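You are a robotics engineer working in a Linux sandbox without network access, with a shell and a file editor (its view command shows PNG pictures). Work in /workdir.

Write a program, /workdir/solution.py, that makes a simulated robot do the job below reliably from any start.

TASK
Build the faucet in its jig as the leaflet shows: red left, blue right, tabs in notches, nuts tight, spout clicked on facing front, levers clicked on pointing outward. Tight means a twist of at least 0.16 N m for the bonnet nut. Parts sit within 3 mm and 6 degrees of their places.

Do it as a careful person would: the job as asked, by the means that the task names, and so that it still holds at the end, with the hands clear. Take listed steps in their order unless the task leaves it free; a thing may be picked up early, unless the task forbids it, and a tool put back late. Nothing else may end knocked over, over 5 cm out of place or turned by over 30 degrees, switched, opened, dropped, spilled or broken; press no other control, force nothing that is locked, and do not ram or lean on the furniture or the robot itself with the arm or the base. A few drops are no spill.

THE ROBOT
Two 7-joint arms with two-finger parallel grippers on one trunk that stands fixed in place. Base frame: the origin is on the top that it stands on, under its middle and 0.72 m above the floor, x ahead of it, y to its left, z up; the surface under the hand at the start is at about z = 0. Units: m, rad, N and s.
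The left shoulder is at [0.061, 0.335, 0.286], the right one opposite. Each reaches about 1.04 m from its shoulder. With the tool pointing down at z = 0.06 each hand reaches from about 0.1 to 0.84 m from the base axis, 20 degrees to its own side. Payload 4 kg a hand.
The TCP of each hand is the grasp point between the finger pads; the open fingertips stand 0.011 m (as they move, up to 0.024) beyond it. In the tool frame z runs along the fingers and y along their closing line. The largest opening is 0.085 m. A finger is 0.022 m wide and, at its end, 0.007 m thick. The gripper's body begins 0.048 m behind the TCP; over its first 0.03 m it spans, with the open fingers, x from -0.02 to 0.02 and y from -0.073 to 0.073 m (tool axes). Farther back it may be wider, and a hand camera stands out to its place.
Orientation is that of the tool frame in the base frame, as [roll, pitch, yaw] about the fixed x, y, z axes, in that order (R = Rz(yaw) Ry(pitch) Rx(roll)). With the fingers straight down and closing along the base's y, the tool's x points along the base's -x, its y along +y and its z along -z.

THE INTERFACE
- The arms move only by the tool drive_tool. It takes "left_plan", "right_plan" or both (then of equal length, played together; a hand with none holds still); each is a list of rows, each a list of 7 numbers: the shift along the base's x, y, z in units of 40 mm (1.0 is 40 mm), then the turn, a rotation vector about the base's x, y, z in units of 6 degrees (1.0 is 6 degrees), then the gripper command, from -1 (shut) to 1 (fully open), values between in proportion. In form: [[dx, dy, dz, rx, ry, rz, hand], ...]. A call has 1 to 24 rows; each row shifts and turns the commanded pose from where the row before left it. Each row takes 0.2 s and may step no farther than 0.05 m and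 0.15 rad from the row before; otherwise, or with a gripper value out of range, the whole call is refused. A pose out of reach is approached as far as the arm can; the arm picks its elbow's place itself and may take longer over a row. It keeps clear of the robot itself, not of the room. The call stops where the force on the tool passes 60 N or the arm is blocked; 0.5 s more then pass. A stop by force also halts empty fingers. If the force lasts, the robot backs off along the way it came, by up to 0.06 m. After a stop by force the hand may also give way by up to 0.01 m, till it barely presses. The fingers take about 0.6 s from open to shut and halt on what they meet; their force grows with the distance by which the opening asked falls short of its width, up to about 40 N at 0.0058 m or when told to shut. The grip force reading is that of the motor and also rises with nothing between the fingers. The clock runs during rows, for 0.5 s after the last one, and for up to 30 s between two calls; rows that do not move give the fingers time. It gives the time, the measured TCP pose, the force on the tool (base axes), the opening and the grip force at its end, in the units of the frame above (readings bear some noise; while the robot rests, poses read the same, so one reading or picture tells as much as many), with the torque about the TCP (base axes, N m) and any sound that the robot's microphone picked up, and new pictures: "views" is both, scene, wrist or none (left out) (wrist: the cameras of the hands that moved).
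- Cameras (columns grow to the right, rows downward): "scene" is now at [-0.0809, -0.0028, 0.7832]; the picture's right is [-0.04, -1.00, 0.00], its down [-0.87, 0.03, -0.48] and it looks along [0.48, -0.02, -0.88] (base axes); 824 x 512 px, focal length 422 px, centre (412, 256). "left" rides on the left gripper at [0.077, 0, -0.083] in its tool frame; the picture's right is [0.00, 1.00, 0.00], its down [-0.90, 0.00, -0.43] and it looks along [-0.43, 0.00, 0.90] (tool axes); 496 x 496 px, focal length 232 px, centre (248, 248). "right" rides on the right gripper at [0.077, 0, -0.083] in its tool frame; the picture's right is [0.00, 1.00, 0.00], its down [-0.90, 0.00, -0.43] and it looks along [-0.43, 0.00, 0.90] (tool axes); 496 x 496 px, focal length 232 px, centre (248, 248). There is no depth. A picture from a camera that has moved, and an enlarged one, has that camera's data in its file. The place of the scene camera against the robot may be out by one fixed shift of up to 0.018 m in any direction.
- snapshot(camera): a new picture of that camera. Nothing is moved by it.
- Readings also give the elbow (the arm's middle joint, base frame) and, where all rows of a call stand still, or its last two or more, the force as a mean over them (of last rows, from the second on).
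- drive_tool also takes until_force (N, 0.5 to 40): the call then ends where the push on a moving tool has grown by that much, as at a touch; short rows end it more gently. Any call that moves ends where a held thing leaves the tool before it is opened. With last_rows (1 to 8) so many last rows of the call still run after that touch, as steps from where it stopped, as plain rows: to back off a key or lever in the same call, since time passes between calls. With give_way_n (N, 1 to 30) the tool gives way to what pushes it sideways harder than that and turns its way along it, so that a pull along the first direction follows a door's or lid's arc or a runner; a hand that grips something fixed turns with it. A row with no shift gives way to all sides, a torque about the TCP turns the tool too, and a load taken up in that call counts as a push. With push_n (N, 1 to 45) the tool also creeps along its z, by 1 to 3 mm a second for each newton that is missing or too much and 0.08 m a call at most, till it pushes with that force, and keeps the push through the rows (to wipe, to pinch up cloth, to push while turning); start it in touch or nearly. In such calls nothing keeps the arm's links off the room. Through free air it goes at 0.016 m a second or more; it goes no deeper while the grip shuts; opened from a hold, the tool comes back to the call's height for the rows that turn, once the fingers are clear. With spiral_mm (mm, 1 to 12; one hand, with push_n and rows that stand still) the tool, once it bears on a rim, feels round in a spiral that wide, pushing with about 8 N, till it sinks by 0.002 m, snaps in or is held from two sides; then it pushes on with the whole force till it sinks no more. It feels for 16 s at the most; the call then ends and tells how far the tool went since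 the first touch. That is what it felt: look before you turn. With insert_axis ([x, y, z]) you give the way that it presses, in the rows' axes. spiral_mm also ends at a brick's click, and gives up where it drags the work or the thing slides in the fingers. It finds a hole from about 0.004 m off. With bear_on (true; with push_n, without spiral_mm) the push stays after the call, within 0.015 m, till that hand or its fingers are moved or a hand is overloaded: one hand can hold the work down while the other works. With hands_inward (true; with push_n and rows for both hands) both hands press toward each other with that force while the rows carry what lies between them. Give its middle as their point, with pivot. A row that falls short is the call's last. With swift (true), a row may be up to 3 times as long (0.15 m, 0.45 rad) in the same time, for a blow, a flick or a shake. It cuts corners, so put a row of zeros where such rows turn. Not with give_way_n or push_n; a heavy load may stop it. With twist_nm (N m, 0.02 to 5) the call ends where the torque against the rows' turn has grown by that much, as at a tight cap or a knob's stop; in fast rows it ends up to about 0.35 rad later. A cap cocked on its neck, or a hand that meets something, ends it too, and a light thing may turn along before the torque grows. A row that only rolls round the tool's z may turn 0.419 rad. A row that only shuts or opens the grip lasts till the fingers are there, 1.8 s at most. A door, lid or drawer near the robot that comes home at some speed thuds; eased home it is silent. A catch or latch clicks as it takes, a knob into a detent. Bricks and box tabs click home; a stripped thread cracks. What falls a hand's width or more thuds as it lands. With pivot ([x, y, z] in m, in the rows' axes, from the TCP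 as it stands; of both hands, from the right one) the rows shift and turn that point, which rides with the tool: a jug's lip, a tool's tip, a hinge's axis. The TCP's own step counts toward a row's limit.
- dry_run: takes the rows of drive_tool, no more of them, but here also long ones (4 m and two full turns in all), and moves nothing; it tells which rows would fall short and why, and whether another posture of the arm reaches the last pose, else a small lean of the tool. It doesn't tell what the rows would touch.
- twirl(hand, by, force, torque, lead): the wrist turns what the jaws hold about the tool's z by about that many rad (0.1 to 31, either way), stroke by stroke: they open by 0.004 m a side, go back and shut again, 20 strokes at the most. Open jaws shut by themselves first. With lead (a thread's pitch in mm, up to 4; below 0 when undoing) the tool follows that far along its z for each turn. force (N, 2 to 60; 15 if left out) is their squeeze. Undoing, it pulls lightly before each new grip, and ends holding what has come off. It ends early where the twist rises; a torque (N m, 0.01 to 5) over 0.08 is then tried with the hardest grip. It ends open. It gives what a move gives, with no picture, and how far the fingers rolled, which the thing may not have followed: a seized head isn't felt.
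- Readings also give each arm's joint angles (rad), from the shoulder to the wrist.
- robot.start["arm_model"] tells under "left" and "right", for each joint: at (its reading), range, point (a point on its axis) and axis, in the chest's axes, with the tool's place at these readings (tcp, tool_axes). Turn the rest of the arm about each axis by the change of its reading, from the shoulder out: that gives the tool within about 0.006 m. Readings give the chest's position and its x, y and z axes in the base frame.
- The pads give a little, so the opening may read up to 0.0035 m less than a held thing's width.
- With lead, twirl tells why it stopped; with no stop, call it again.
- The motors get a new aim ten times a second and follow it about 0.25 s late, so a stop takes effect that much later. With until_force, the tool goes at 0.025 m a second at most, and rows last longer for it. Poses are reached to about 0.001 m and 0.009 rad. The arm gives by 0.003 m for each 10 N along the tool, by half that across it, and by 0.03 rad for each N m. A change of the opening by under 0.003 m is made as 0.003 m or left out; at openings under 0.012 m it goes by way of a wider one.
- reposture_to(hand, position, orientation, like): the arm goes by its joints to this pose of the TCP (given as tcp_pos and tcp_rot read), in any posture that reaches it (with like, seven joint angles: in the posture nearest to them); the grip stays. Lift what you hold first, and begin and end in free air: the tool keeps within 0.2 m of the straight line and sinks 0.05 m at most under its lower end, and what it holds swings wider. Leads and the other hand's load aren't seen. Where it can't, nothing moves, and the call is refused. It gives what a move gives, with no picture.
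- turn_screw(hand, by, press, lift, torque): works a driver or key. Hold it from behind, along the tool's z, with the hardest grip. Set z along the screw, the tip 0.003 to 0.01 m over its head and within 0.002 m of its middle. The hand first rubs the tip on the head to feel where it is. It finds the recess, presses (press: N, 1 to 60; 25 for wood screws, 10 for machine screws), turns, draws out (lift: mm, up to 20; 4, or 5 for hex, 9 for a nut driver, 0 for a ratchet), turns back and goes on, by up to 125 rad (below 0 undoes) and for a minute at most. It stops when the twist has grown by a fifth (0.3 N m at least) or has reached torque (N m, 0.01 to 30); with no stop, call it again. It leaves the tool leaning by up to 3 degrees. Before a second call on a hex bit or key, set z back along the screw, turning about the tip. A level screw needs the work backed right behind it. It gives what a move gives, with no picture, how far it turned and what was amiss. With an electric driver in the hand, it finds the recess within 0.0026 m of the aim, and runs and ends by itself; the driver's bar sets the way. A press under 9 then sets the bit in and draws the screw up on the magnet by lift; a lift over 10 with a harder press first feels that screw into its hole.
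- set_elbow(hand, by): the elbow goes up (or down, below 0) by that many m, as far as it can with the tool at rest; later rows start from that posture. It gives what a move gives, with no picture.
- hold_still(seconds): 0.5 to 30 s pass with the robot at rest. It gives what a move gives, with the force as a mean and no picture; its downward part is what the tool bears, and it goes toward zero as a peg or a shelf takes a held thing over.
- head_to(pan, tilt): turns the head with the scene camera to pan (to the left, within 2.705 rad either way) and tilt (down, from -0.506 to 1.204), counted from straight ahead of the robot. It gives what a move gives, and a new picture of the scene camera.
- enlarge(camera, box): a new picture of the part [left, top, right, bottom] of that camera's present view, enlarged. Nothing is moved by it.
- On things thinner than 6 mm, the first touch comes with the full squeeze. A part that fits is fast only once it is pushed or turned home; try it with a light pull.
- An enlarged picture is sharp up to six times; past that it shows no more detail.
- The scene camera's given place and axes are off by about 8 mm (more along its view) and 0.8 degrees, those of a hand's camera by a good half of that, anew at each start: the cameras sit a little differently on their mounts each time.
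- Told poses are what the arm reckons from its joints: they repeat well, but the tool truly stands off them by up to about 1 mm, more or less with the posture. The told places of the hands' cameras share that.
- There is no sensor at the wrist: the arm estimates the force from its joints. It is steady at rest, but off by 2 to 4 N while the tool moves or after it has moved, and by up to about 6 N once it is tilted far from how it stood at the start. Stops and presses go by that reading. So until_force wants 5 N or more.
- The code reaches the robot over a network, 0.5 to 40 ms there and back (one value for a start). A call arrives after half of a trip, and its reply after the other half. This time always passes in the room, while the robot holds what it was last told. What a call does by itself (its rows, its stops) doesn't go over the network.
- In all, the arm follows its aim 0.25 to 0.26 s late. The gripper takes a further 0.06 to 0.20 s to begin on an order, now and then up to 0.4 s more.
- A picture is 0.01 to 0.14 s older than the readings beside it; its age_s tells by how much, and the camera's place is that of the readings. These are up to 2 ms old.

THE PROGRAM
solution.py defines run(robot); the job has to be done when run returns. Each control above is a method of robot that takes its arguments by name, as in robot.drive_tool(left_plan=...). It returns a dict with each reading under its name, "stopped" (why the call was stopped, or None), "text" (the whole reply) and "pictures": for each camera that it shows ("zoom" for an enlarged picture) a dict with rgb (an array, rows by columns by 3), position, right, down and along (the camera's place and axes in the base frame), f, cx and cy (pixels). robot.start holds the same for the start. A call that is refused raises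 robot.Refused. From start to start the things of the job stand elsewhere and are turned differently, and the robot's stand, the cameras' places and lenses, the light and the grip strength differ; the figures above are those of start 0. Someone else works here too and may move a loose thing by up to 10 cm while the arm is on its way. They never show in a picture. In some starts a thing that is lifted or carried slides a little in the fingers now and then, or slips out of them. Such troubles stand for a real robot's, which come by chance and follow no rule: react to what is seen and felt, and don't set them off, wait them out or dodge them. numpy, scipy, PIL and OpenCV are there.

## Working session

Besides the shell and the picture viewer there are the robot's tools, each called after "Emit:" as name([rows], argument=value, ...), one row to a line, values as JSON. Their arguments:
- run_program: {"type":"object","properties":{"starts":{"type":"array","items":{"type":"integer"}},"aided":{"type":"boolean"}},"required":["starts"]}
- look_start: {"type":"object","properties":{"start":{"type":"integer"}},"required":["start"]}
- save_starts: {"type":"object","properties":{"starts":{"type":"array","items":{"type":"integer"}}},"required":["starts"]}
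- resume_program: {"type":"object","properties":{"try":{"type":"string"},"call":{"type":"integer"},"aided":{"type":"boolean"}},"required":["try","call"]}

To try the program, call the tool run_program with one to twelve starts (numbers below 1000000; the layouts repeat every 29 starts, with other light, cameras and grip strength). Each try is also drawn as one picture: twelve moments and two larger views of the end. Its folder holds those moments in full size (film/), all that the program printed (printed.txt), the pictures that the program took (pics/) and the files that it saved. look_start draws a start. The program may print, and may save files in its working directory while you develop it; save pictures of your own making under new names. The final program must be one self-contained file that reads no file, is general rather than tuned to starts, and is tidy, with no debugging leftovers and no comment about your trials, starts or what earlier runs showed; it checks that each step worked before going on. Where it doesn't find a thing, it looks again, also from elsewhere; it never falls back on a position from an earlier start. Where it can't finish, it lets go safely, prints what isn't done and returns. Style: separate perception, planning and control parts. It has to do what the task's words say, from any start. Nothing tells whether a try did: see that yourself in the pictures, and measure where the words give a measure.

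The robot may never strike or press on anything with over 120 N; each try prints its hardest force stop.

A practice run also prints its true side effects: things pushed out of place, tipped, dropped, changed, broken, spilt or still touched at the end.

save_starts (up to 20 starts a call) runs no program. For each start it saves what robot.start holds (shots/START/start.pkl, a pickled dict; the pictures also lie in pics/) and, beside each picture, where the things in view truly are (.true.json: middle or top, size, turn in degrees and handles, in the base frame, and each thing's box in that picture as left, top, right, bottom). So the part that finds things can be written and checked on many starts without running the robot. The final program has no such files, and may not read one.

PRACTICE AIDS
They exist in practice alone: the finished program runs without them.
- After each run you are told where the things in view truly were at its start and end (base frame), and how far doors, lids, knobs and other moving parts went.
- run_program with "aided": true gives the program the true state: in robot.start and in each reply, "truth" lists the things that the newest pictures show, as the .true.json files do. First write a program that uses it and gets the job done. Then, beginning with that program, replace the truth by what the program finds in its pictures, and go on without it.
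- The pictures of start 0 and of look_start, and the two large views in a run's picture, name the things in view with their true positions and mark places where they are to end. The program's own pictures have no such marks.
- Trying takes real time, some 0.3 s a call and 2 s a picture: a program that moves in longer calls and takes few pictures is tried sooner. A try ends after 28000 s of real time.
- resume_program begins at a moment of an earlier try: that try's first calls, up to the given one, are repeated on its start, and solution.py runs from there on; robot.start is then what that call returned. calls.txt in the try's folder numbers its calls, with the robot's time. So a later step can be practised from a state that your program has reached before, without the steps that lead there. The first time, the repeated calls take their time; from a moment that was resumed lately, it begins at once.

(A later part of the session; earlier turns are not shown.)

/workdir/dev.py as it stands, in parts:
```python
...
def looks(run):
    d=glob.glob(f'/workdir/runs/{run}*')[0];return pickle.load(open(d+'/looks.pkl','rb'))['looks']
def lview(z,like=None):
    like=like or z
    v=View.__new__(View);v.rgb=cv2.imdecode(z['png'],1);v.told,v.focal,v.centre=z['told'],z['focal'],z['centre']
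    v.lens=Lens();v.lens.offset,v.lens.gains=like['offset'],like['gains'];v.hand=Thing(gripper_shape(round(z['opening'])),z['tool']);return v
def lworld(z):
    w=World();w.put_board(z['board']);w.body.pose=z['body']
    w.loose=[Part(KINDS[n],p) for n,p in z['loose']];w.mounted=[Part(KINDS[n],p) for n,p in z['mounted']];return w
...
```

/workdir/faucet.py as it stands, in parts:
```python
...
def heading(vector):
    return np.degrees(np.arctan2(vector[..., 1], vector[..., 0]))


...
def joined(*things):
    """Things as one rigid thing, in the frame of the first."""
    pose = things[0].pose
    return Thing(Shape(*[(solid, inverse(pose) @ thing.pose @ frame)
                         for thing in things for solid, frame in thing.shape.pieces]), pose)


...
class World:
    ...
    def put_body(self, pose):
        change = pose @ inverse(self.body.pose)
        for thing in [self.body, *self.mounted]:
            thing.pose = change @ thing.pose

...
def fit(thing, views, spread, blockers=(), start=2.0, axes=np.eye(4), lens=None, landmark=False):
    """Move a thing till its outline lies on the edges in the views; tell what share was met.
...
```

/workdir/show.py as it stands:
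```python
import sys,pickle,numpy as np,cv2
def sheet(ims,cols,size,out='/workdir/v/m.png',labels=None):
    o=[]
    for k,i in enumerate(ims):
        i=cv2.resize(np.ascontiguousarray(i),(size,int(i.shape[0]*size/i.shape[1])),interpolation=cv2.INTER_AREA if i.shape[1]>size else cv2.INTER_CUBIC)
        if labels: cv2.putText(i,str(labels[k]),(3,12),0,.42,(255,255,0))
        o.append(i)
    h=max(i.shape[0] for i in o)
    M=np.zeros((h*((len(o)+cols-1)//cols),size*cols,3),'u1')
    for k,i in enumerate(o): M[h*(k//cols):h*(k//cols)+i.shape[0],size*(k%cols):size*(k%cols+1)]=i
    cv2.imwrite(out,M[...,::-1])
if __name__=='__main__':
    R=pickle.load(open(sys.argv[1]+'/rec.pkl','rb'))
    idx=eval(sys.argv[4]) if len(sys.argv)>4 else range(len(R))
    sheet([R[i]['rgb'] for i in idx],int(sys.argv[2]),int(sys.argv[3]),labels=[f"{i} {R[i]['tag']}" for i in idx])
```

```bash
cd /workdir; cat src/a_geometry.py; cat dev.py; cat tail.py; cat t/hook_drop.py; cat lg.sh; cat t/vc.py
```

```text
"""Assemble a two-handle faucet in its jig.

Lengths are in mm, angles in degrees, poses are 4 x 4 matrices in the base frame.
The parts of this file: geometry, the kit's shapes, perception, planning, control.
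"""
import functools
import heapq
import itertools
from dataclasses import dataclass

import cv2
import numpy as np
from scipy.sparse.csgraph import dijkstra
from scipy.spatial.transform import Rotation

cv2.setNumThreads(1)

# ======================================================================================
# Geometry
# ======================================================================================

UP = np.array([0.0, 0.0, 1.0])


def shift(x=0.0, y=0.0, z=0.0):
    pose = np.eye(4)
    pose[:3, 3] = x, y, z
    return pose


def turn(x=0.0, y=0.0, z=0.0):
    """The pose that only rotates, by this rotation vector."""
    pose = np.eye(4)
    pose[:3, :3] = cv2.Rodrigues(np.radians([x, y, z], dtype=float))[0]
    return pose


def inverse(pose):
    return cv2.invert(pose)[1]


def apply(pose, points):
    return np.asarray(points) @ pose[:3, :3].T + pose[:3, 3]


def placed(pose, position):
    """The same attitude at another position."""
    pose = pose.copy()
    pose[:3, 3] = position
    return pose


def rotation_vector(pose):
    return Rotation.from_matrix(pose[:3, :3]).as_rotvec(degrees=True)


def unit(vectors):
    return vectors / np.maximum(np.linalg.norm(vectors, axis=-1, keepdims=True), 1e-9)


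def dot(a, b):
    return np.einsum('...i,...i->...', a, b)


def angle_between(a, b):
    return np.degrees(np.arccos(np.clip(dot(unit(a), unit(b)), -1, 1)))


def heading(vector):
    return np.degrees(np.arctan2(vector[..., 1], vector[..., 0]))


def wrap(angle, period=360.0):
    return (angle + period / 2) % period - period / 2


def ramp(value, zero, one):
    return np.clip((value - zero) / (one - zero), 0, 1)


# Materials, as the cameras tell them apart.
PLAIN, RED, BLUE, BRASS, WHITE, DARK, STEEL, MAT, WOOD = range(9)


class Solid:
    """A profile swept round the z axis: round or with flat sides, and stretched along x.

    The profile lists (radius, z) counterclockwise. A third entry changes the material from
    that corner on. With `half`, only the side y > 0 is there.
    """

    def __init__(self, profile, material=PLAIN, sides=0, stretch=0.0, half=False, step=1.5):
        self.sides, self.stretch, self.half = sides, stretch, half
        corners, materials = [], []
        for corner in profile:
            material = corner[2] if len(corner) > 2 else material
            corners.append(corner[:2])
            materials.append(material)
        self.corners = np.array(corners, float)
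        self._tabulate_distance()
        self._mesh(materials, step)

    def _tabulate_distance(self):
        low, high = self.corners.min(0), self.corners.max(0)
        self.cell = max(0.2, (high - low).max() / 300)
        self.origin = np.array([-2.0, low[1] - 6])
        width, height = ((high + 6 - self.origin) / self.cell).astype(int)
        outline = self.corners - [5, 0] * (self.corners[:, :1] == 0)
        inside = np.zeros((height, width), np.uint8)
        cv2.fillPoly(inside, [np.round((outline - self.origin) / self.cell * 16).astype(np.int32)],
                     1, shift=4)
        depth, gap = (cv2.distanceTransform(m, cv2.DIST_L2, 5) for m in (inside, 1 - inside))
        self.table = (gap - np.maximum(depth - 1, 0)) * self.cell

    def _ring(self, step):
        """Vertices round the axis, as core + radius * mitre."""
        radius = self.corners[:, 0].max()
        count = self.sides or 4 * max(5, round(np.pi * radius / step / 2))
        angles = (np.arange(count + 1) + 0.5) * 2 * np.pi / count
        if self.half:
            angles = np.linspace(0, np.pi, count // 2 + 1)
        mitre = np.c_[np.cos(angles), np.sin(angles)] / (np.cos(np.pi / count) if self.sides else 1)
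        core = np.sign(mitre) * [self.stretch, 0]
        lengths = np.linalg.norm(np.diff(core + radius * mitre, axis=0), axis=1)
        return subdivide(np.c_[core, mitre], np.round(lengths / step))[0]

    def _mesh(self, materials, step):
        corners = self.corners if self.corners[0, 0] == 0 else np.r_[self.corners, self.corners[:1]]
        lengths = np.linalg.norm(np.diff(corners, axis=0), axis=1)
        stations, segment = subdivide(corners, np.round(lengths / step))
        ring = self._ring(step)
        grid = np.zeros((len(stations), len(ring), 3))
        grid[..., :2] = ring[:, :2] + np.maximum(stations[:, 0, None, None], 0.01) * ring[:, 2:]
        grid[..., 2] = stations[:, 1, None]
        self.grid = grid
        self.centres = (grid[1:, 1:] + grid[1:, :-1] + grid[:-1, 1:] + grid[:-1, :-1]) / 4
        self.areas = np.cross(grid[1:, 1:] - grid[:-1, :-1], grid[1:, :-1] - grid[:-1, 1:]) / 2
        self.materials = np.repeat(np.array(materials)[segment, None], len(ring) - 1, axis=1)

    def edges(self):
        """Mesh edges: middle, vector, and the normal and material of the face on each side."""
        faces = np.dstack([unit(self.areas), self.materials])
        first = int(self.corners[0, 0] == 0)
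        groups = [(self.grid[:-1, :-1], self.grid[:-1, 1:], np.roll(faces, 1, 0), np.s_[first:]),
                  (self.grid[:-1, :-1], self.grid[1:, :-1], np.roll(faces, 1, 1), np.s_[:, int(self.half):])]
        rows = np.concatenate([np.dstack([(a + b) / 2, b - a, faces, other])[keep].reshape(-1, 14)
                               for a, b, other, keep in groups])
        return rows[np.abs(rows[:, 6:10] - rows[:, 10:14]).max(1) > 1e-3]

    def distance(self, points):
        """Signed distance of points from the surface."""
        x, y = np.abs(points[:, 0]) - self.stretch, np.abs(points[:, 1])
        if self.sides == 4:
            radius = np.maximum(x, y)
        elif self.sides == 6:
            radius = np.maximum(x, 0.5 * x + 0.866 * y)
        else:
            radius = np.hypot(np.maximum(x, 0), y)
        u, v = (radius - self.origin[0]) / self.cell, (points[:, 2] - self.origin[1]) / self.cell
        height, width = self.table.shape
        uc, vc = np.minimum(u, width - 1), np.clip(v, 0, height - 1)
        distance = self.table[(vc + 0.5).astype(int), (uc + 0.5).astype(int)]
        distance = distance + np.hypot(u - uc, v - vc) * self.cell
        return np.maximum(distance, -points[:, 1]) if self.half else distance


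def subdivide(rows, pieces):
    """Split each step between rows into so many pieces; also tell each piece's step."""
    pieces = np.maximum(pieces, 1).astype(int)
    step = np.repeat(np.arange(len(pieces)), pieces)
    share = np.concatenate([np.arange(n) / n for n in pieces])[:, None]
    return np.r_[rows[step] * (1 - share) + rows[step + 1] * share, rows[-1:]], step


def lathe(profile, material=PLAIN, at=np.eye(4), **options):
    return Solid(profile, material, **options), at


def post(radius, low, high, material=PLAIN, at=np.eye(4), **options):
    return lathe([(0, low), (radius, low), (radius, high), (0, high)], material, at, **options)


def box(x, y, z, material=PLAIN, at=np.eye(4), **options):
    """A box between the given pairs of bounds."""
    half_x, half_y = (x[1] - x[0]) / 2, (y[1] - y[0]) / 2
    frame = at @ shift(np.mean(x), np.mean(y)) @ turn(z=90 * (half_y > half_x))
    return post(min(half_x, half_y), *z, material, frame, sides=4, stretch=abs(half_x - half_y), **options)


class Shape:
    """Solids joined into one rigid thing."""

    def __init__(self, *pieces):
        self.pieces = pieces
        self.inverses = [inverse(frame) for _, frame in pieces]
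        self.clouds = [apply(frame, solid.grid.reshape(-1, 3)) for solid, frame in pieces]
        self.bounds = np.array([[cloud.min(0), cloud.max(0)] for cloud in self.clouds])
        self.low, self.high = self.bounds[:, 0].min(0), self.bounds[:, 1].max(0)
        self.middle = (self.low + self.high) / 2
        self.radius = max(np.linalg.norm(cloud - self.middle, axis=1).max() for cloud in self.clouds)

    def distance(self, points, limit=15.0):
        """Signed distance of points from the surface, up to a limit."""
        result = np.full(len(points), limit)
        x, y, z = np.ascontiguousarray(points.T)
        for (solid, _), back, (low, high) in zip(self.pieces, self.inverses, self.bounds):
            low, high = low - limit, high + limit
            near = np.flatnonzero((x > low[0]) & (x < high[0]) & (y > low[1]) & (y < high[1])
                                  & (z > low[2]) & (z < high[2]))
            if len(near):
                result[near] = np.minimum(result[near], solid.distance(apply(back, points[near])))
        return result

    def hides(self, points, eye):
        """Which points have some of this shape between them and the eye."""
        rays = unit(eye - points)
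        along = dot(self.middle - points, rays)
        half = np.sqrt(np.maximum(self.radius ** 2 - dot(self.middle - points, self.middle - points)
                                  + along ** 2, 0))
        start = np.maximum(along - half, 0) + 0.8
        end = np.minimum(along + half, np.linalg.norm(eye - points, axis=1) - 30)
        hidden = np.zeros(len(points), bool)
        todo = np.flatnonzero(start < end)
        if len(todo):
            count = int(min((end - start)[todo].max() / 2, 40)) + 2
            reach = start[todo, None] + (end - start)[todo, None] * np.linspace(0, 1, count) ** 1.3
            samples = points[todo, None] + reach[..., None] * rays[todo, None]
            hidden[todo] = self.distance(samples.reshape(-1, 3), 0.0).reshape(-1, count).min(1) < -0.3
        return hidden

    def _exposed(self, rows_of, vectors):
        """Rows of all solids (a point, then vectors), less those inside another solid."""
        kept = []
        for index, (solid, frame) in enumerate(self.pieces):
            rows = rows_of(solid)
            rows[:, :3] = apply(frame, rows[:, :3])
            for k in vectors:
                rows[:, k:k + 3] = rows[:, k:k + 3] @ frame[:3, :3].T
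            for other, back in enumerate(self.inverses):
                if other != index:
                    depth = self.pieces[other][0].distance(apply(back, rows[:, :3]))
                    rows = rows[depth > (0.01 if other > index else -0.1)]
            kept.append(rows)
        return np.concatenate(kept)

    def edges(self):
        return self._exposed(Solid.edges, (3, 6, 10))

    def creases(self):
        edges = self.edges
        return (dot(edges[:, 6:9], edges[:, 10:13]) < 0.8) | (edges[:, 9] != edges[:, 13])

    def faces(self):
        """Mesh faces: middle, area vector and material."""
        return self._exposed(lambda s: np.dstack([s.centres, s.areas, s.materials]).reshape(-1, 7), (3,))

    def points(self):
        """Points spread over the surface, some 3 mm apart at least."""
        cloud = np.concatenate(self.clouds)
        return cloud[np.unique(np.round(cloud / 3), axis=0, return_index=True)[1]]


@dataclass(eq=False)
class Thing:
    shape: Shape
    pose: np.ndarray

    @property
    def middle(self):
        return apply(self.pose, self.shape.middle)

    @property
    def points(self):
        return apply(self.pose, self.shape.points)

    def distance(self, points, limit=15.0):
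        return self.shape.distance(apply(inverse(self.pose), points), limit)

    def hides(self, points, eye):
        back = inverse(self.pose)
        return self.shape.hides(apply(back, points), apply(back, eye))


def joined(*things):
    """Things as one rigid thing, in the frame of the first."""
    pose = things[0].pose
    return Thing(Shape(*[(solid, inverse(pose) @ thing.pose @ frame)
                         for thing in things for solid, frame in thing.shape.pieces]), pose)


def lean(pose):
    """How far a frame's z axis is from straight up."""
    return angle_between(pose[:3, 2], UP)


def levelled(pose):
    """The pose turned about its origin till its z axis is straight up."""
    return placed(turn(*unit(np.cross(pose[:3, 2], UP)) * lean(pose)) @ pose, pose[:3, 3])
import sys,pickle,time;sys.path.insert(0,'/workdir')
from faucet import *
from show import sheet
np.set_printoptions(precision=2,suppress=True,linewidth=170)
def load(run): return pickle.load(open(f'/workdir/runs/{run}/rec.pkl','rb'))
def mkview(z,lens):
    hand=None
    if 'tp' in z:
        T=np.eye(4);T[:3,:3]=z['tR'];T[:3,3]=z['tp']*1000;hand=Thing(gripper_shape(round(z.get('opening',.085)*1000)),T)
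    return View(z,lens,hand)
def overlay(view,things,blockers=(),S=1,col=(0,255,0),crop=None):
    im=cv2.resize(view.rgb,None,fx=S,fy=S,interpolation=cv2.INTER_CUBIC)
    for t in things:
        o=Outline(t,view,[b for b in blockers if b is not t],count=int(500*S))
        for u in view.project(apply(t.pose,o.points)):
            cv2.circle(im,tuple(np.round(((u+.5)*S-.5)*16).astype(int)),8,col,-1,cv2.LINE_AA,4)
    if crop is not None:
        u=(view.project(crop[0])*S).astype(int);h=int(crop[1]/view.pixel_size(crop[0])*S)
        im=np.pad(im,((h,h),(h,h),(0,0)))[max(u[1],0):u[1]+2*h,max(u[0],0):u[0]+2*h]
    return im
KINDS=make_kinds()
NAME={'red valve cartridge':'red cartridge','blue valve cartridge':'blue cartridge','packing ring':'ring','bonnet nut':'nut','handle bell':'bell','spout collar':'collar','lift rod':'rod','gooseneck spout':'spout','red dot lever':'red lever','blue dot lever':'blue lever'}
YAW0={'red cartridge':90,'blue cartridge':90,'spout':-90,'red lever':180}
def terr(name,thing,t):
    per={'nut':60,'cartridge':180,'lever':360,'spout':360}.get(name.split()[-1]);tilt=angle_between(thing.pose[:3,2],UP)
    yaw=wrap(heading(thing.pose[:3,0])-t['yaw']-YAW0.get(name,0),per) if per and t['tilt']<45 else 0
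    return np.r_[thing.middle-np.array(t['centre'])*1000,tilt-t['tilt'],yaw]
def tpose(name,t):
    P=turn(z=t['yaw']+YAW0.get(name,0));return placed(P,np.array(t['centre'])*1000-apply(P,KINDS[name].shape.middle))
def gains(views,board):
    c=[]
    for v in views:
        P=apply(board.pose,np.array(list(itertools.product(range(-300,301,20),range(-120,121,20),[12.]))));P=P[v.covers(P)]
        c.append(sample(v.rgb,v.project(P)[None])[0])
    c=np.concatenate(c).astype(float);m=np.median(c/c.mean(1,keepdims=True),0);return (1/m).astype('f4'),np.median(c,0)
import glob
def looks(run):
    d=glob.glob(f'/workdir/runs/{run}*')[0];return pickle.load(open(d+'/looks.pkl','rb'))['looks']
def lview(z,like=None):
    like=like or z
    v=View.__new__(View);v.rgb=cv2.imdecode(z['png'],1);v.told,v.focal,v.centre=z['told'],z['focal'],z['centre']
    v.lens=Lens();v.lens.offset,v.lens.gains=like['offset'],like['gains'];v.hand=Thing(gripper_shape(round(z['opening'])),z['tool']);return v
def lworld(z):
    w=World();w.put_board(z['board']);w.body.pose=z['body']
    w.loose=[Part(KINDS[n],p) for n,p in z['loose']];w.mounted=[Part(KINDS[n],p) for n,p in z['mounted']];return w
def held(z): return Part(KINDS[z['held'][0]],z['tool']@z['held'][1])
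def lreach(z,s=1): return Reach(pickle.load(open(f'/workdir/shots/{s%29}/start.pkl','rb')),z['hand'])
def truth_of(z,name,near):
    T=[t for t in z['truth'] if NAME.get(t['name'])==name];return min(T,key=lambda t:np.linalg.norm(np.array(t['centre'])*1000-near))


# ---- dev tail ----
import pickle, time, sys, os, traceback
np.set_printoptions(precision=1, suppress=True, linewidth=200)
_D = dict(depth=0, calls=0, looks=[], truth=None, b=None, t0=time.time(), wait=0.0, f=None, marks=[])
_NAME = {'red cartridge':'red valve cartridge','blue cartridge':'blue valve cartridge','ring':'packing ring','nut':'bonnet nut','bell':'handle bell','collar':'spout collar','rod':'lift rod','spout':'gooseneck spout','red lever':'red dot lever','blue lever':'blue dot lever'}
_YAW0 = {'red cartridge':90,'blue cartridge':90,'spout':-90,'red lever':180}
def _log(*a):
    if _D['f'] is None: _D['f'] = open('log.txt', 'w')
    _D['f'].write('%4d ' % _D['calls'] + ' ' * _D['depth'] + ' '.join(str(round(x, 2)) if isinstance(x, (float, np.floating)) else str(x) for x in a) + '\n'); _D['f'].flush()
def _pp(p): return np.r_[p[:3, 3], lean(p), heading(p[:3, 0])]
def _terr(part, pose=None):
    T = [t for t in _D['truth'] or [] if t['name'] == _NAME[part.kind.name]]
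    if not T: return ''
    p = Thing(part.shape, part.pose if pose is None else pose); n = part.kind.name
    t = min(T, key=lambda t: np.linalg.norm(np.array(t['centre']) * 1000 - p.middle))
    per = {'nut':60,'cartridge':180,'lever':360,'spout':360}.get(n.split()[-1])
    yaw = wrap(heading(p.pose[:3, 0]) - t['yaw'] - _YAW0.get(n, 0), per) if per and t['tilt'] < 45 else 0
    return 'ERR' + str(np.r_[p.middle - np.array(t['centre']) * 1000, lean(p.pose) - t['tilt'], yaw])
class _Proxy:
    def __init__(s, r): s._r = r; s.start = r.start; s.Refused = r.Refused; _D['truth'] = r.start.get('truth')
    def __getattr__(s, n):
        f = getattr(s._r, n)
        def call(**k):
            t = time.time(); _D['calls'] += 1
            try: r = f(**k)
            except Exception as e: _log('REFUSED', n, e); raise
            _D['wait'] += time.time() - t
            if r.get('pictures') and 'truth' in r: _D['truth'] = r['truth']
            if n == 'dry_run': _log('dry_run', r['text'][:300].replace('\n', ' | '))
            elif n != 'enlarge':
                if n == 'drive_tool' and sys._getframe(2).f_code.co_name == 'grip' and sys._getframe(3).f_code.co_name == 'take': _log('grip', r[_D['b'].arm.hand + '_opening'] * 1000)
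                h = k.get('hand') or ('left' if 'left_plan' in k else 'right')
                b = _D['b']
                if b and b.arm and h == b.arm.hand:
                    el = np.array(r[h + '_elbow']) * 1000; P = shift(*np.array(r[h + '_tcp_pos']) * 1000); P[:3, :3] = Rotation.from_euler('xyz', r[h + '_tcp_rot']).as_matrix(); sw = b.arm.reach.swivel(P, el)
                    if n == 'set_elbow': _log('ELBOW set from', _D.get('sw'), 'to', sw, el, 'moved', (P - b.arm.pose)[:3, 3])
                    _D['sw'] = sw
                    _D.setdefault('q', []).append((_D['calls'], n, P, np.degrees(r[h + '_joint angles']), sw, el))
                    if el[0] < _D.get('elx', -60) - 15: _D['elx'] = el[0]; _log('ELBOW back', el, sw, P[:3, 3])
                ex = [l for l in r['text'].splitlines() if l.startswith('heard') or 'reach' in l or 'felt' in l or 'note' in l]
                if n != 'set_elbow' and (r.get('stopped') or ex or len(k) > 1):
                    _log('.', n, {a: b for a, b in k.items() if 'plan' not in a and a not in ('hand', 'insert_axis')}, 't', r['time_s'], np.array(r[h + '_tcp_pos']) * 1000, 'F', np.array(r[h + '_ft_force']), 'w', r[h + '_opening'] * 1000, str(r.get('stopped'))[:70], [e[:150] for e in ex] or '')
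            return r
        return call
def _wrap(owner, name, before=None, after=None):
    f = getattr(owner, name) if owner else globals()[name]
    def g(*a, **k):
        if before: _log(name, *before(*a, **k))
        _D['depth'] += bool(before); t = time.process_time()
        try: r = f(*a, **k)
        except Setback as e:
            if not getattr(e, 'seen', 0): e.seen = 1; _log('SETBACK', name, e)
            raise
        except Exception as e:
            if not getattr(e, 'seen', 0): e.seen = 1; _log('CRASH', traceback.format_exc()[-1500:])
            raise
        finally: _D['depth'] -= bool(before)
        if after:
            x = after(r, *a, **k)
            if x is not None: _log('<' + name, *x, '(%.1fs)' % (time.process_time() - t) if time.process_time() - t > 1 else '')
        return r
    setattr(owner, name, g) if owner else globals().__setitem__(name, g)
def _snap(b):
    w = b.world
    return dict(board=w.board.pose.copy(), body=w.body.pose.copy(), loose=[(p.kind.name, p.pose.copy()) for p in w.loose], mounted=[(p.kind.name, p.pose.copy()) for p in w.mounted],
                held=b.held and (b.held.kind.name, b.in_hand.copy()), offset=b.arm.lens.offset.copy(), gains=b.arm.lens.gains.copy(), hand=b.arm.hand, filled=[p.name for p in b.filled], calls=_D['calls'])
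def _look(v, arm, *a, **k):
    tag = [f.name for f in traceback.extract_stack() if f.name not in ('g', '_look')][-4:]
    _D['looks'].append(dict(png=cv2.imencode('.png', v.rgb, [16, 1])[1], told=v.told, focal=v.focal, centre=v.centre, tool=arm.pose, opening=arm.opening, tag=tag, truth=_D['truth'], **_snap(_D['b'])))
    return [len(_D['looks']) - 1, arm.state]
_wrap(Arm, 'look', after=_look)
_init = Builder.__init__
def _binit(s, r): _init(s, r); _D['b'] = s
Builder.__init__ = _binit
def _mark(b, place): _D['marks'].append(_snap(b)); return [place.name, '=' * 20, 't', b.arm.reply['time_s'], 'cpu', time.process_time(), 'wait', _D['wait']]
_wrap(Builder, 'fill', before=_mark)
for _n in ('survey', 'inspect', 'examine', 'take', 'set_down', 'carry', 'insert', 'drive_home', 'press', 'rework', 'make_safe', 'learn_kit', 'review', 'make_room', 'look_on', 'build', 'finish'):
    if hasattr(Builder, _n): _wrap(Builder, _n, before=lambda *a, **k: [])
_wrap(Builder, 'take', after=lambda r, b, p, t: ['opening', b.arm.opening, 'of', t.grasp.width])
_wrap(Builder, 'examine', after=lambda r, b, p, pl, *a: [r, "off place", np.array(pl.error(b.world, p.pose)), 'fast', p.fast, _terr(p)])
_wrap(Builder, 'push_on', after=lambda r, b, pl, *a: ['at', np.array(pl.error(b.world, b.arm.pose @ b.in_hand))])
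_wrap(Builder, 'hold_at', after=lambda r, b, pose: ['miss', (b.arm.pose @ b.in_hand - pose)[:3, 3], rotation_vector(b.arm.pose @ b.in_hand @ inverse(pose))])
_wrap(None, "locate", after=lambda r, w, kind, views, *a, **k: [kind.name, r[0], *([_pp(r[1].pose), _terr(r[1])] if r[1] else [])])
_wrap(None, 'find_board', after=lambda r, w, *a: [r, _pp(w.board.pose)])
_wrap(None, 'calibrate', after=lambda r, w, c, *a: [r, _pp(w.body.pose), _pp(w.board.pose), c[0].lens.offset[:3, 3], rotation_vector(c[0].lens.offset)])
_wrap(None, 'align_lens', after=lambda r, w, v, *a: [v.lens.offset[:3, 3], rotation_vector(v.lens.offset)])
_wrap(None, 'refit_body', after=lambda r, w, *a, **k: [r, _pp(w.body.pose)])
_wrap(None, 'spot_parts', before=lambda *a, **k: [], after=lambda r, *a, **k: [[p.kind.name for p in r]])
_wrap(None, 'quality', after=lambda r, p, *a, **k: [r, _pp(p.pose), _terr(p) if isinstance(p, Part) else ''] if sys._getframe(2).f_code.co_name != 'fit_in_hand' else None)
def _fih(r, p, v, *a):
    c = inverse(v[0].hand.pose) @ p.pose @ inverse(_D['b'].in_hand); o = _D['b'].in_hand[:3, 3]
    _D.setdefault('head', []).extend((len(_D['looks']) - 1, cv2.imencode('.png', h.rgb)[1], h.told, h.focal, h.centre, h.lens.offset) for h in v[1:])
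    return [len(v), r, 'change', apply(c, o) - o, rotation_vector(c), _terr(p)]
_wrap(None, 'fit_in_hand', after=_fih)
def _ps(r, w, reach, p, *a):
    t = r[0]
    return ['mounts', r[1], 'cost', t.cost, 'w', t.grasp.width, 'lean', lean(t.goal), 'open', t.opening, t.release, reach.state(p.pose @ t.grasp.pose), reach.state(t.goal @ t.grasp.pose)] if t else ['NONE']
_wrap(Arm, 'take_easy_posture', before=lambda a: [a.joints.round(), a.state], after=lambda r, a: [r, a.joints.round(), a.state])
_wrap(None, 'plan_step', after=_ps)
_wrap(None, 'plan_route', after=lambda r, *a: None if r is not None else ['NONE', a[2], a[3]])
_mv = Arm.move
def _move(arm, pose, *a, **k):
    if sys._getframe(1).f_code.co_name == 'bear_down':
        r = _mv(arm, pose, *a, **k); _log('bear aim', arm.aim[:3], 'at', arm.pose[:3, 3], 'F', arm.force, r or ''); return r
    if sys._getframe(1).f_code.co_name != 'settle': return _mv(arm, pose, *a, **k)
    p0, a0 = arm.pose, to_pose(arm.aim); r = _mv(arm, pose, *a, **k); p1 = arm.pose
    _log('settle asked', (pose - a0)[:3, 3].round(1), rotation_vector(pose @ inverse(a0)), 'got', (p1 - p0)[:3, 3], rotation_vector(p1 @ inverse(p0)), 'lag', (p1 - pose)[:3, 3], rotation_vector(p1 @ inverse(pose)))
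    return r
Arm.move = _move
_ch = Builder.check_hold
def _check_hold(b, stopped):
    try: _ch(b, stopped)
    except Setback: _log('SLIP at', b.arm.state, 'in', [f.name for f in traceback.extract_stack() if f.name != 'g'][-5:-1]); raise
Builder.check_hold = _check_hold
_run = run
def run(robot):
    try:
        if os.path.exists('/workdir/hook.py'): exec(open('/workdir/hook.py').read(), globals())
        _run(_Proxy(robot))
    except Exception: _log(traceback.format_exc()); print(traceback.format_exc()[-600:])
    finally:
        import resource; _log('RSS', resource.getrusage(0).ru_maxrss // 1024)
        _log('END cpu', time.process_time(), 'wait', _D['wait'], 'real', time.time() - _D['t0'])
        pickle.dump(dict(looks=_D['looks'], marks=_D['marks'], q=_D.get('q'), head=_D.get('head')), open('looks.pkl', 'wb'))
# practice only: let parts go in mid-carry, to exercise the recovery
def _run(robot):
    rng = np.random.default_rng(int(abs(robot.start['left_tcp_pos'][0] * 1e7 + robot.start['pictures']['scene']['position'][0] * 1e9)) + 1)
    todo, st = {}, dict(place=None, row=None)
    follow, rows, fill = Arm.follow, Arm.rows, Builder.fill
    def _rows(arm, states):
        R = rows(arm, states)
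        if st['row'] is not None and sys._getframe(1).f_code.co_name == 'drive':
            for r in R:
                st['row'] -= np.linalg.norm(r[:3]) * 40
                if st['row'] < 0: r[6] = float(np.clip((_D['b'].width + 8) / 42.5 - 1, -1, 1))
        return R
    def _follow(arm, corners):
        b = _D['b']
        if b.held and todo.get(st['place']) and 'carry' in [f.name for f in traceback.extract_stack()]:
            todo[st['place']] = False
            P = np.array([arm.aim, *corners])[:, :3]
            st['row'] = rng.uniform(0, 0.9) * np.linalg.norm(np.diff(P, axis=0), axis=1).sum()
            _log('HOOK DROP after', st['row'], P.tolist() and P.round())
            for c in corners:
                r = follow(arm, [c])
                if r or st['row'] < 0: break
            st['row'] = None
            arm.grip(b.width + 8); arm.grip(0)
            return r
        return follow(arm, corners)
    def _missing(b):
        wanted = [p.kind for p in b.places if p not in b.filled and p not in st.setdefault('skip', [])]
        for part in b.world.loose:
            if part.kind in wanted: wanted.remove(part.kind)
        return wanted
    def _fill(b, place):
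        if place in st.setdefault('skip', []): return
        st['place'] = place.name
        todo.setdefault(place.name, rng.random() < dict(spout=.9, rod=.7, collar=.6).get(place.kind.name, .45))
        try: fill(b, place)
        except Impasse as e:
            _log('IMPASSE', e); print('IMPASSE', e); b.make_safe(); st['skip'].append(place)
            if 'cartridge' in place.name: st['skip'] += [p for p in b.places if p.name.split()[0] == place.name.split()[0]]
    review = Builder.review
    Builder.review = lambda b, p: review(b, p) if p in b.filled else None
    Arm.follow, Arm.rows, Builder.fill, Builder.missing = _follow, _rows, _fill, _missing
    import builtins
    globals()['print'] = lambda *a: None if 'slipped' in str(a) else builtins.print(*a)
    b = Builder(robot)
    try: b.build()
    except Exception as e: print('Giving up', e)
    b.finish()
#!/bin/bash
# lg.sh run from-pattern [lines] : compact log
f=$(ls -d /workdir/runs/$1*|head -1)/log.txt
grep -v "settle a\|dry_run every\|refit_body${LOOKS:+XX}" $f | { [ -n "$LOOKS" ] && cat || grep -v "<look"; } | sed 's/stopped in row [0-9]* ([a-z]* hand): //; s/the force on the tool changed by.*/TOUCH/; s/drive_tool //; s/  */ /g; s/\[ /[/g' | cut -c1-170 | sed -n "/$2/,\$p" | head -${3:-60}
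from dev import *
C={'031_121_ring':(440,44,66),'031_122_ring':(448,-22,14),'031_116_ring':(295,-39,50),'031_122_rod':(417,28,68),'031_128_spout':(489,128,53),'031_101_spout':(637,364,11),'031_103_spout':(396,-13,42),'031_104_spout':(430,71,61),'031_108_spout':(491,93,50),'031_110_spout':(398,14,42),'031_110_cartridge':(368,14,21),'031_112_cartridge':(351,10,21),'031_122_nut':(666,-66,20),'031_128_rod':(489,6,17),'031_108_rod':(436,-20,17)}
if __name__=='__main__':
  ims=[]
  for n,P in C.items():
    c=pickle.load(open(f't/cases/{n}.pkl','rb'));P=np.array(P,float)
    v=best_pair([lview(z) for z in c['wide'] or c['close']],P)[0]
    im=overlay(v,[],S=2,crop=(P,90)).copy();cv2.putText(im,n[4:],(5,22),0,.8,(0,255,0),2);ims.append(im)
  sheet(ims,5,330)
```

```bash
cd /workdir; ls runs | tail -14; grep -h "REFUSED" runs/031*/log.txt | cut -c1-420 | sort | uniq -c | sort -rn | head; grep -h -A1 "take_easy_posture" runs/03[01]*/log.txt | grep -v "^--" | cut -c1-200 | awk '$1>30' | head -50
```

```text
030_start68
030_start77
031_start101
031_start103
031_start104
031_start108
031_start110
031_start112
031_start114
031_start116
031_start121
031_start122
031_start125
031_start128
      1 1040     REFUSED reposture_to it found no way there; nothing moved
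      1 1035      REFUSED reposture_to it found no way there; nothing moved
      1 1030     REFUSED reposture_to it found no way there; nothing moved
      1  750     REFUSED reposture_to it found no way there; nothing moved
      1  746      REFUSED reposture_to it found no way there; nothing moved
      1  741     REFUSED reposture_to it found no way there; nothing moved
      1  441      REFUSED reposture_to it found no way there; nothing moved
      1  436     REFUSED reposture_to it found no way there; nothing moved
 740    take_easy_posture [-116.  -24. -128.   78.  -12.   89.   68.] [419.5 119.9 339.4   6.5   1.   98.1]
 741     REFUSED reposture_to it found no way there; nothing moved
  File "solution.py", line 1829, in take_easy_posture
    stopped = self.note(self.robot.reposture_to(
 745     take_easy_posture [-138.  -18. -163.   79.    1.   87.   56.] [420.  120.6 340.4   6.6   0.6  97.8]
 746      REFUSED reposture_to it found no way there; nothing moved
  File "solution.py", line 1829, in take_easy_posture
    stopped = self.note(self.robot.reposture_to(
 749    take_easy_posture [-127.  -20. -147.   79.   -5.   87.   61.] [419.9 120.7 339.8   6.6   0.6  97.8]
 750     REFUSED reposture_to it found no way there; nothing moved
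  File "solution.py", line 1829, in take_easy_posture
    stopped = self.note(self.robot.reposture_to(
    self.check(arm.take_easy_posture(), 'the arm was stopped')
               ~~~~~~~~~~~~~~~~~~~~~^^
  File "solution.py", line 1829, in take_easy_posture
    stopped = self.note(self.robot.reposture_to(
 156    take_easy_posture [-116.  -21. -127.   82.  -16.   85. -101.] [420.3 120.  340.6   0.1   0.  269.7]
 157     . reposture_to {'position': [0.42, 0.12, 0.34], 'like': [0.17453292519943295, 0.4886921905584123, -0.7853981633974483, 1.4311699866353502, 0.3490658503988659, 1.3962634015954636, -0.959931088
 157    <take_easy_posture None [ -1.  20. -45.  82.  14.  83. -44.] [420.2 120.3 339.9  -0.   -0.1 180. ] 
 160    <look 36 [374.2  46.5 309.7  -0.3   0.  269.9] 
1029    take_easy_posture [-116.  -21. -127.   82.  -17.   85.   79.] [ 419.4 -120.2  340.1    0.1    0.2  -90.1]
1030     REFUSED reposture_to it found no way there; nothing moved
  File "solution.py", line 1829, in take_easy_posture
    stopped = self.note(self.robot.reposture_to(
1034     take_easy_posture [-123.  -18. -138.   83.  -12.   84.   75.] [ 419.9 -120.5  340.1    0.2    0.1  -90.1]
1035      REFUSED reposture_to it found no way there; nothing moved
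  File "solution.py", line 1829, in take_easy_posture
    stopped = self.note(self.robot.reposture_to(
1039    take_easy_posture [-133.  -16. -153.   83.   -8.   83.   71.] [ 420.  -120.   339.5    0.2    0.1  -89.6]
1040     REFUSED reposture_to it found no way there; nothing moved
  File "solution.py", line 1829, in take_easy_posture
    stopped = self.note(self.robot.reposture_to(
    self.check(arm.take_easy_posture(), 'the arm was stopped')
               ~~~~~~~~~~~~~~~~~~~~~^^
  File "solution.py", line 1829, in take_easy_posture
    stopped = self.note(self.robot.reposture_to(
2141    take_easy_posture [-120.  -19. -134.   82.  -14.   84.  106.] [419.9 119.6 340.9  -0.   -0.   60.1]
2142     . reposture_to {'position': [0.42, 0.12, 0.34], 'like': [0.17453292519943295, 0.4886921905584123, -0.7853981633974483, 1.4311699866353502, 0.3490658503988659, 1.3962634015954636, -0.959931088
2142    <take_easy_posture None [ -1.  20. -45.  82.  14.  83. -43.] [419.8 119.8 340.5  -0.1  -0.1 180. ] 
2145    <look 811 [135.2  67.1  82.6  10.3  -0.2  90. ] 
 435    take_easy_posture [-116.  -21. -126.   82.  -17.   85.   81.] [ 420.6 -119.7  339.9   -0.     0.1  -88.7]
 436     REFUSED reposture_to it found no way there; nothing moved
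  File "solution.py", line 1829, in take_easy_posture
    stopped = self.note(self.robot.reposture_to(
 440     take_easy_posture [-122.  -18. -137.   82.  -12.   84.   76.] [ 420.2 -120.   340.6   -0.     0.   -89.2]
 441      REFUSED reposture_to it found no way there; nothing moved
  File "solution.py", line 1829, in take_easy_posture
    stopped = self.note(self.robot.reposture_to(
 444    take_easy_posture [-122.  -18. -137.   83.  -12.   84.   76.] [ 420.3 -119.6  339.5   -0.     0.   -89.2]
 445     . reposture_to {'position': [0.42, -0.12, 0.34], 'like': [0.17453292519943295, 0.4886921905584123, -0.7853981633974483, 1.4311699866353502, 0.3490658503988659, 1.3962634015954636, -0.95993108
```

```bash
cd /workdir; ./lg.sh "031*start122" "fill lift rod" 400 | grep -v "<locate" | head -70
```

```text
1211 fill lift rod ==================== t 1874.1 cpu 552.84 wait 1945.36
1211 inspect
1217 <plan_step mounts True cost 0.89 w 13.6 lean 0.11 open 27.6 27.6 [639.4 -53.9 95.8 0. -0. 150.5] [419.9 37.1 147.7 0.1 0. 135.1] 
1217 take
1218 grip 27.5
1221 <quality 0.77 [639.6 -53.6 11.8 0.1 -179.5] ERR[-0.4 -0.7 -0.2 0.1 0. ] 
1222 . {'until_force': 9} t 1885.9 [639.8 -54. 94.8] F [0. 0.1 2.4] w 27.5 None 
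1223 grip 13.5
1223 <take opening 13.5 of 13.6 
1225 carry
1225 HOOK DROP after 66.53 [[639. -54. 126.]
 [639. -54. 184.]
 [420. 37. 184.]]
1229 SLIP at [420.5 37.5 183.6 0.1 -0.2 135.2] in ['carry', 'travel', 'go', 'check']
1229 SETBACK carry the part slipped out of the fingers
1229 make_safe
1229 survey
1244 spot_parts
1244 <spot_parts [] (2.2s)
1244 spot_parts
1244 <spot_parts ['rod'] (3.0s)
1244 inspect
1250 <plan_step mounts True cost 8.49 w 13.6 lean 0.11 open 27.6 27.6 [566.9 -69.6 40. 11.8 -21.8 208.4] [409.4 19.7 143.9 51.6 -30.8 59.1] 
1250 take
1251 grip 28.1
1254 <quality 0.37 [635.2 -32.2 12.5 84.9 -140.1] ERR[-0.7 -0.3 -1.1 -1.1 0. ] 
1256 . {'until_force': 9} t 1934.7 [566.9 -70.6 40.5] F [-0.8 -1.2 1.5] w 28.1 None 
1257 grip 13.2
1257 <take opening 13.2 of 13.6 
1259 carry
1262 <fit_in_hand 1 0.69 change [0.3 0.3 0.1] [-0. 0. 0.2] ERR[-0.1 0.1 0.2 -0.8 0. ] 
1262 insert
1263 <hold_at miss [0.1 -0.1 -0.6] [0.1 -0.1 0.1] 
1264 . {'until_force': 6} t 1947.1 [409.5 18.7 168.3] F [-4.7 0.1 0.1] w 13.2 TOUCH
1264 <push_on at [0.4 23.7 0. 0. ] 
1265 <fit_in_hand 1 0.72 change [-0. 0.1 -0.3] [-0. 0.2 0.1] ERR[0. 0.8 -0.3 -0.8 0. ] 
1267 <hold_at miss [0. -0.2 0.7] [-0.1 0.2 0. ] 
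1268 . {'until_force': 6} t 1950.3 [409.5 18.9 168.4] F [-3.6 2.4 0.4] w 13.2 TOUCH
1268 <push_on at [0.2 24.1 0.2 0. ] 
1269 <fit_in_hand 1 0.7 change [0.3 0.1 -0.3] [-0. 0.4 0.2] ERR[0. 0.9 -0.3 -1.3 0. ] 
1270 . {'push_n': 8, 'spiral_mm': 3} t 1967.7 [410.8 20. 164.7] F [-5.8 2.7 5.5] w 13.2 None 
1271 . {'until_force': 6} t 1968.7 [411.1 19.7 164.8] F [-2.4 1. 0. ] w 13.2 TOUCH
1271 <push_on at [1.8 20.4 0.6 0. ] 
1274 <hold_at miss [-0.4 0.1 -0.5] [-0.3 0.5 0. ] 
1275 . {'until_force': 6} t 1973.4 [410. 18.5 142.9] F [-3.5 -0.4 0.9] w 13.2 None 
1275 <push_on at [0.8 -1.6 0.8 0. ] 
1275 drive_home
1277 examine
1283 <examine False off place [1.7 -1.6 0.8 0. ] fast False ERR[2.3 8.6 33.1 -7.2 0. ] (7.2s)
1283 make_safe
1283 inspect
1288 make_safe
1288 survey
1303 spot_parts
1303 <spot_parts [] (1.7s)
1303 spot_parts
1303 <spot_parts [] (4.1s)
1303 look_on
1303 examine
1308 <examine False off place [0.2 -0. 0. 0. ] fast False ERR[3.2 10. 34.7 -7.9 0. ] (6.4s)
1321 spot_parts
1321 <spot_parts [] (1.8s)
1321 spot_parts
1321 <spot_parts [] (4.6s)
1335 spot_parts
1335 <spot_parts [] (1.9s)
1335 spot_parts
1335 <spot_parts ['rod'] (2.8s)
1335 inspect
1340 make_safe
```

```bash
cd /workdir; export OPENBLAS_NUM_THREADS=1 PYTHONPATH=$PYTHONPATH:/workdir; ls -la runs/03[01]*/looks.pkl | awk '{print $5/1e6, $9}' | tr '\n' ';'; echo; cat t/t_exam.py; python -c "
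from dev import *
L=looks('030_start15');print(len(L));z=L[-1];print(z['tag']);
for t in z['truth']: print({k:v for k,v in t.items() if k!='box'})
" | cut -c1-250 | head -12
```

```text
31.4123 runs/030_start15/looks.pkl;65.4502 runs/030_start18/looks.pkl;55.195 runs/030_start29/looks.pkl;44.8973 runs/030_start40/looks.pkl;36.9408 runs/030_start49/looks.pkl;26.643 runs/030_start53/looks.pkl;43.5009 runs/030_start57/looks.pkl;35.3595 runs/030_start65/looks.pkl;49.2296 runs/030_start68/looks.pkl;38.5703 runs/030_start77/looks.pkl;130.396 runs/031_start101/looks.pkl;80.6104 runs/031_start103/looks.pkl;59.4933 runs/031_start104/looks.pkl;83.2584 runs/031_start108/looks.pkl;51.5488 runs/031_start110/looks.pkl;46.2686 runs/031_start112/looks.pkl;77.0702 runs/031_start114/looks.pkl;98.8915 runs/031_start116/looks.pkl;81.2648 runs/031_start121/looks.pkl;310.589 runs/031_start122/looks.pkl;32.2408 runs/031_start125/looks.pkl;134.616 runs/031_start128/looks.pkl;
# scores of examine for present and absent parts, from recorded examine views
from dev import *
import collections
places=leaflet_places(KINDS)
S=collections.defaultdict(list)
for run in sys.argv[1:]:
    L=pickle.load(open(f'runs/{run}/looks.pkl','rb'))['looks'];done=set()
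    for i,z in enumerate(L[:-2]):
        if 'examine' in z['tag'] and 'examine' in L[i+1]['tag'] and len(z['filled']) not in done and len(z['filled'])>=int(__import__('os').environ.get('FROM',0)):
            k=len(z['filled']);done.add(k);w=lworld(z);views=[lview(z),lview(L[i+1])]
            pl=places[k];cand=[p for p in w.loose if p.kind is pl.kind];part=min(cand,key=lambda p:pl.error(w,p.pose)[0])
            refit_body(w,views,but=part)
            def ex(part,place,highest):
                home=place.nearest(w,part.pose)
                spins=(-14,-7,0,7,14) if place.period else around(5,60) if place.finish=='screw' else (0,)
                sh,seen=max((locate(w,part.kind,views,[shift(z=h)@home@turn(z=s) for s in spins],3,np.arange(-1.5,6.1,1.5),w.things(but=part)) for h in np.arange(0,highest,7.5)),key=lambda f:f[0])
                return sh,(np.array(place.error(w,seen.pose)) if seen else None),seen
            t=time.time();a=ex(part,pl,pl.engaged);t=time.time()-t
            out=f'{run[4:]} {pl.name}: {a[0]:.2f} {a[1]} {t:.1f}s'
            if k+1<len(places):
                part.pose=pl.nearest(w,part.pose);w.loose.remove(part);w.mounted.append(part)
                n=places[k+1];b=ex(Part(n.kind,n.poses(w)[0]),n,n.entry);out+=f' | absent {n.name} {b[0]:.2f} {b[1]}'
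            print(out,flush=True)
109
['review', 'examine', 'close_views', 'views_from']
{'name': 'red valve cartridge', 'centre': [0.471, 0.062, 0.094], 'size': [0.018, 0.024, 0.06], 'yaw': -179.0, 'tilt': 0, 'foot_top_z': [0.064, 0.124]}
{'name': 'packing ring', 'centre': [0.47, 0.062, 0.092], 'size': [0.023, 0.023, 0.004], 'yaw': -169.0, 'tilt': 0, 'foot_top_z': [0.09, 0.094]}
{'name': 'handle bell', 'centre': [0.368, 0.063, 0.087], 'size': [0.047, 0.047, 0.046], 'yaw': -15.0, 'tilt': 0, 'foot_top_z': [0.064, 0.11]}
{'name': 'blue valve cartridge', 'centre': [0.369, 0.062, 0.094], 'size': [0.018, 0.024, 0.06], 'yaw': 0.0, 'tilt': 0, 'foot_top_z': [0.064, 0.124]}
{'name': 'packing ring', 'centre': [0.368, 0.061, 0.092], 'size': [0.023, 0.023, 0.004], 'yaw': 157.0, 'tilt': 0, 'foot_top_z': [0.09, 0.094]}
{'name': 'handle bell', 'centre': [0.471, 0.062, 0.087], 'size': [0.047, 0.047, 0.046], 'yaw': 38.0, 'tilt': 0, 'foot_top_z': [0.064, 0.11]}
{'name': 'spout collar', 'centre': [0.42, 0.062, 0.075], 'size': [0.034, 0.032, 0.022], 'yaw': 121.0, 'tilt': 0, 'foot_top_z': [0.064, 0.086]}
{'name': 'lift rod', 'centre': [0.418, 0.039, 0.103], 'size': [0.014, 0.014, 0.078], 'yaw': 165.0, 'tilt': 2, 'foot_top_z': [0.064, 0.142]}
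{'name': 'bonnet nut', 'centre': [0.368, 0.062, 0.089], 'size': [0.031, 0.036, 0.016], 'yaw': -59.0, 'tilt': 0, 'foot_top_z': [0.081, 0.097]}
{'name': 'red dot lever', 'centre': [0.494, 0.063, 0.125], 'size': [0.071, 0.023, 0.024], 'yaw': -179.0, 'tilt': 0, 'foot_top_z': [0.113, 0.137]}
```

```bash
cd /workdir; export OPENBLAS_NUM_THREADS=1 PYTHONPATH=$PYTHONPATH:/workdir; cat > t/t_refit.py <<'E'
from dev import *
def rf(w,views,but,sel):
    fixed=[p for p in w.mounted if sel(p)]
    f=joined(w.body,*fixed);others=[p for p in w.loose+w.mounted if p not in fixed]
    s=fit(f,views,[1,1,.1,.02,.02,.7],others,start=1.5,landmark=True);return s,f.pose
for run in sys.argv[1:]:
    L=looks(run);st={}
    for i,z in enumerate(L[:-1]):
        if 'examine' in z['tag'] and 'examine' in L[i+1]['tag'] and 'examine' not in L[i-1]['tag']:
            T=[t for t in z['truth'] if 'body' in t['name']]
            if not T: continue
            t=T[0];k=len(z['filled']);out=f'{run[4:]} {k} true {t["centre"][:2]} {t["yaw"]}'
            for n,sel in (('all',lambda p:True),('fast',lambda p:p.kind.name not in('bell','collar','rod','ring'))):
                w=lworld(z);views=[lview(z),lview(L[i+1])]
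                if n in st: w.put_body(st[n])
                s,P=rf(w,views,None,sel);st[n]=P
                out+=f' | {n} {s:.2f} {P[:2,3].round(1)} {heading(P[:3,0]):.1f}'
            if k>=5: print(out,flush=True)
E
python t/t_refit.py 031_start122 030_start15 030_start29 030_start53 030_start65
```

```text
start122 5 true [0.421, 0.062] -180.0 | all 0.64 [420.3  60.9] -179.7 | fast 0.62 [420.1  60.9] -179.5
start122 6 true [0.421, 0.062] -180.0 | all 0.60 [419.7  60.4] -179.9 | fast 0.63 [420.1  60.5] -179.6
start122 7 true [0.421, 0.062] -180.0 | all 0.49 [420.8  61.3] -179.7 | fast 0.61 [420.6  61.1] -179.6
start122 7 true [0.421, 0.062] -180.0 | all 0.55 [420.5  61.1] -179.3 | fast 0.59 [420.4  61.5] -179.7
start122 7 true [0.421, 0.062] -180.0 | all 0.54 [420.9  61. ] -179.5 | fast 0.62 [420.5  61.6] -179.6
start122 7 true [0.421, 0.062] -180.0 | all 0.55 [421.2  61. ] -179.5 | fast 0.62 [420.7  61.6] -179.7
start122 7 true [0.421, 0.062] -180.0 | all 0.53 [421.1  61.1] -179.5 | fast 0.59 [420.7  61.3] -179.7
start122 7 true [0.421, 0.062] -180.0 | all 0.55 [420.8  61.4] -179.4 | fast 0.61 [420.6  61.5] -179.7
start122 7 true [0.421, 0.062] -180.0 | all 0.57 [420.8  61.6] -179.5 | fast 0.59 [420.5  61.5] -179.7
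start122 7 true [0.421, 0.062] -180.0 | all 0.56 [420.7  61.6] -179.4 | fast 0.62 [420.6  61.4] -179.6
start122 7 true [0.421, 0.062] -180.0 | all 0.54 [421.   61.2] -179.4 | fast 0.62 [420.6  61.6] -179.6
start122 7 true [0.421, 0.062] -180.0 | all 0.56 [420.7  61.5] -179.5 | fast 0.61 [420.3  61.5] -179.7
start122 7 true [0.421, 0.062] -180.0 | all 0.56 [420.9  61.2] -179.9 | fast 0.44 [420.6  61.4] -179.9
start122 8 true [0.421, 0.062] -180.0 | all 0.51 [420.7  61.4] -179.5 | fast 0.55 [420.1  61.6] -179.3
start122 9 true [0.419, 0.063] 180.0 | all 0.51 [418.3  62.5] -179.9 | fast 0.54 [418.2  62.3] 179.8
start15 5 true [0.421, 0.062] -179.0 | all 0.64 [420.8  61.5] -179.3 | fast 0.64 [420.8  61.5] -179.3
start15 6 true [0.421, 0.062] -179.0 | all 0.67 [420.9  61.2] -179.4 | fast 0.65 [420.9  61.3] -179.4
start15 7 true [0.421, 0.062] -179.0 | all 0.59 [421.2  61.7] -179.6 | fast 0.66 [421.1  61.7] -179.5
start15 8 true [0.421, 0.062] -180.0 | all 0.48 [421.5  61.6] -179.9 | fast 0.64 [420.8  61.9] -179.7
start15 9 true [0.421, 0.062] -180.0 | all 0.48 [421.3  62.3] -179.9 | fast 0.61 [421.4  62. ] -179.7
start15 10 true [0.421, 0.062] -180.0 | all 0.56 [421.7  62.2] 179.8 | fast 0.54 [421.6  62.4] -179.7
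start15 11 true [0.421, 0.062] -180.0 | all 0.51 [421.3  62.2] -179.4 | fast 0.54 [421.1  62.4] -179.5
start15 12 true [0.419, 0.062] -180.0 | all 0.43 [419.3  62.5] 179.9 | fast 0.51 [419.   62.4] -179.8
start29 5 true [0.379, -0.062] 1.0 | all 0.67 [379.3 -61. ] 0.6 | fast 0.70 [379.3 -61. ] 0.6
start29 6 true [0.379, -0.062] 1.0 | all 0.69 [378.7 -62. ] 0.6 | fast 0.70 [378.6 -62.3] 0.6
start29 7 true [0.379, -0.062] 1.0 | all 0.62 [378.6 -61.7] 0.5 | fast 0.68 [378.8 -62. ] 0.6
start29 8 true [0.379, -0.062] 1.0 | all 0.64 [378.9 -62. ] 0.6 | fast 0.68 [378.9 -62.2] 0.6
start29 9 true [0.379, -0.062] 1.0 | all 0.63 [378.5 -62.6] 0.7 | fast 0.72 [378.8 -62.5] 0.8
start29 10 true [0.379, -0.062] 1.0 | all 0.57 [378.8 -62.2] 0.6 | fast 0.69 [378.6 -62.3] 0.4
start29 10 true [0.379, -0.062] 1.0 | all 0.58 [378.9 -62.7] 0.6 | fast 0.53 [378.9 -63. ] 0.5
start29 11 true [0.379, -0.062] 1.0 | all 0.54 [378.9 -62.9] 0.9 | fast 0.61 [378.9 -62.7] 1.0
start29 12 true [0.379, -0.062] 1.0 | all 0.58 [378.9 -62.8] 0.7 | fast 0.55 [379.  -62.5] 0.6
start65 5 true [0.379, -0.062] 1.0 | all 0.67 [378.7 -61.6] 0.7 | fast 0.67 [379.  -61.6] 0.7
start65 6 true [0.379, -0.062] 0.0 | all 0.68 [378.7 -61.8] 0.0 | fast 0.71 [378.9 -61.9] -0.0
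start65 7 true [0.379, -0.062] 0.0 | all 0.60 [378.9 -62.6] 0.0 | fast 0.66 [379.  -62.4] 0.0
start65 8 true [0.379, -0.062] 0.0 | all 0.63 [378.4 -62.4] 0.1 | fast 0.68 [378.6 -62.1] 0.1
start65 9 true [0.379, -0.062] 0.0 | all 0.54 [378.7 -62.3] -0.3 | fast 0.61 [378.8 -62.1] 0.1
start65 10 true [0.379, -0.062] 0.0 | all 0.54 [378. -61.] -0.3 | fast 0.57 [378.2 -61.2] 0.1
start65 11 true [0.379, -0.062] 0.0 | all 0.46 [379.3 -63.8] -0.3 | fast 0.49 [379.1 -63.4] 0.1
start65 12 true [0.379, -0.062] 0.0 | all 0.47 [377.9 -64. ] -0.6 | fast 0.54 [378.2 -63.6] -0.7
```

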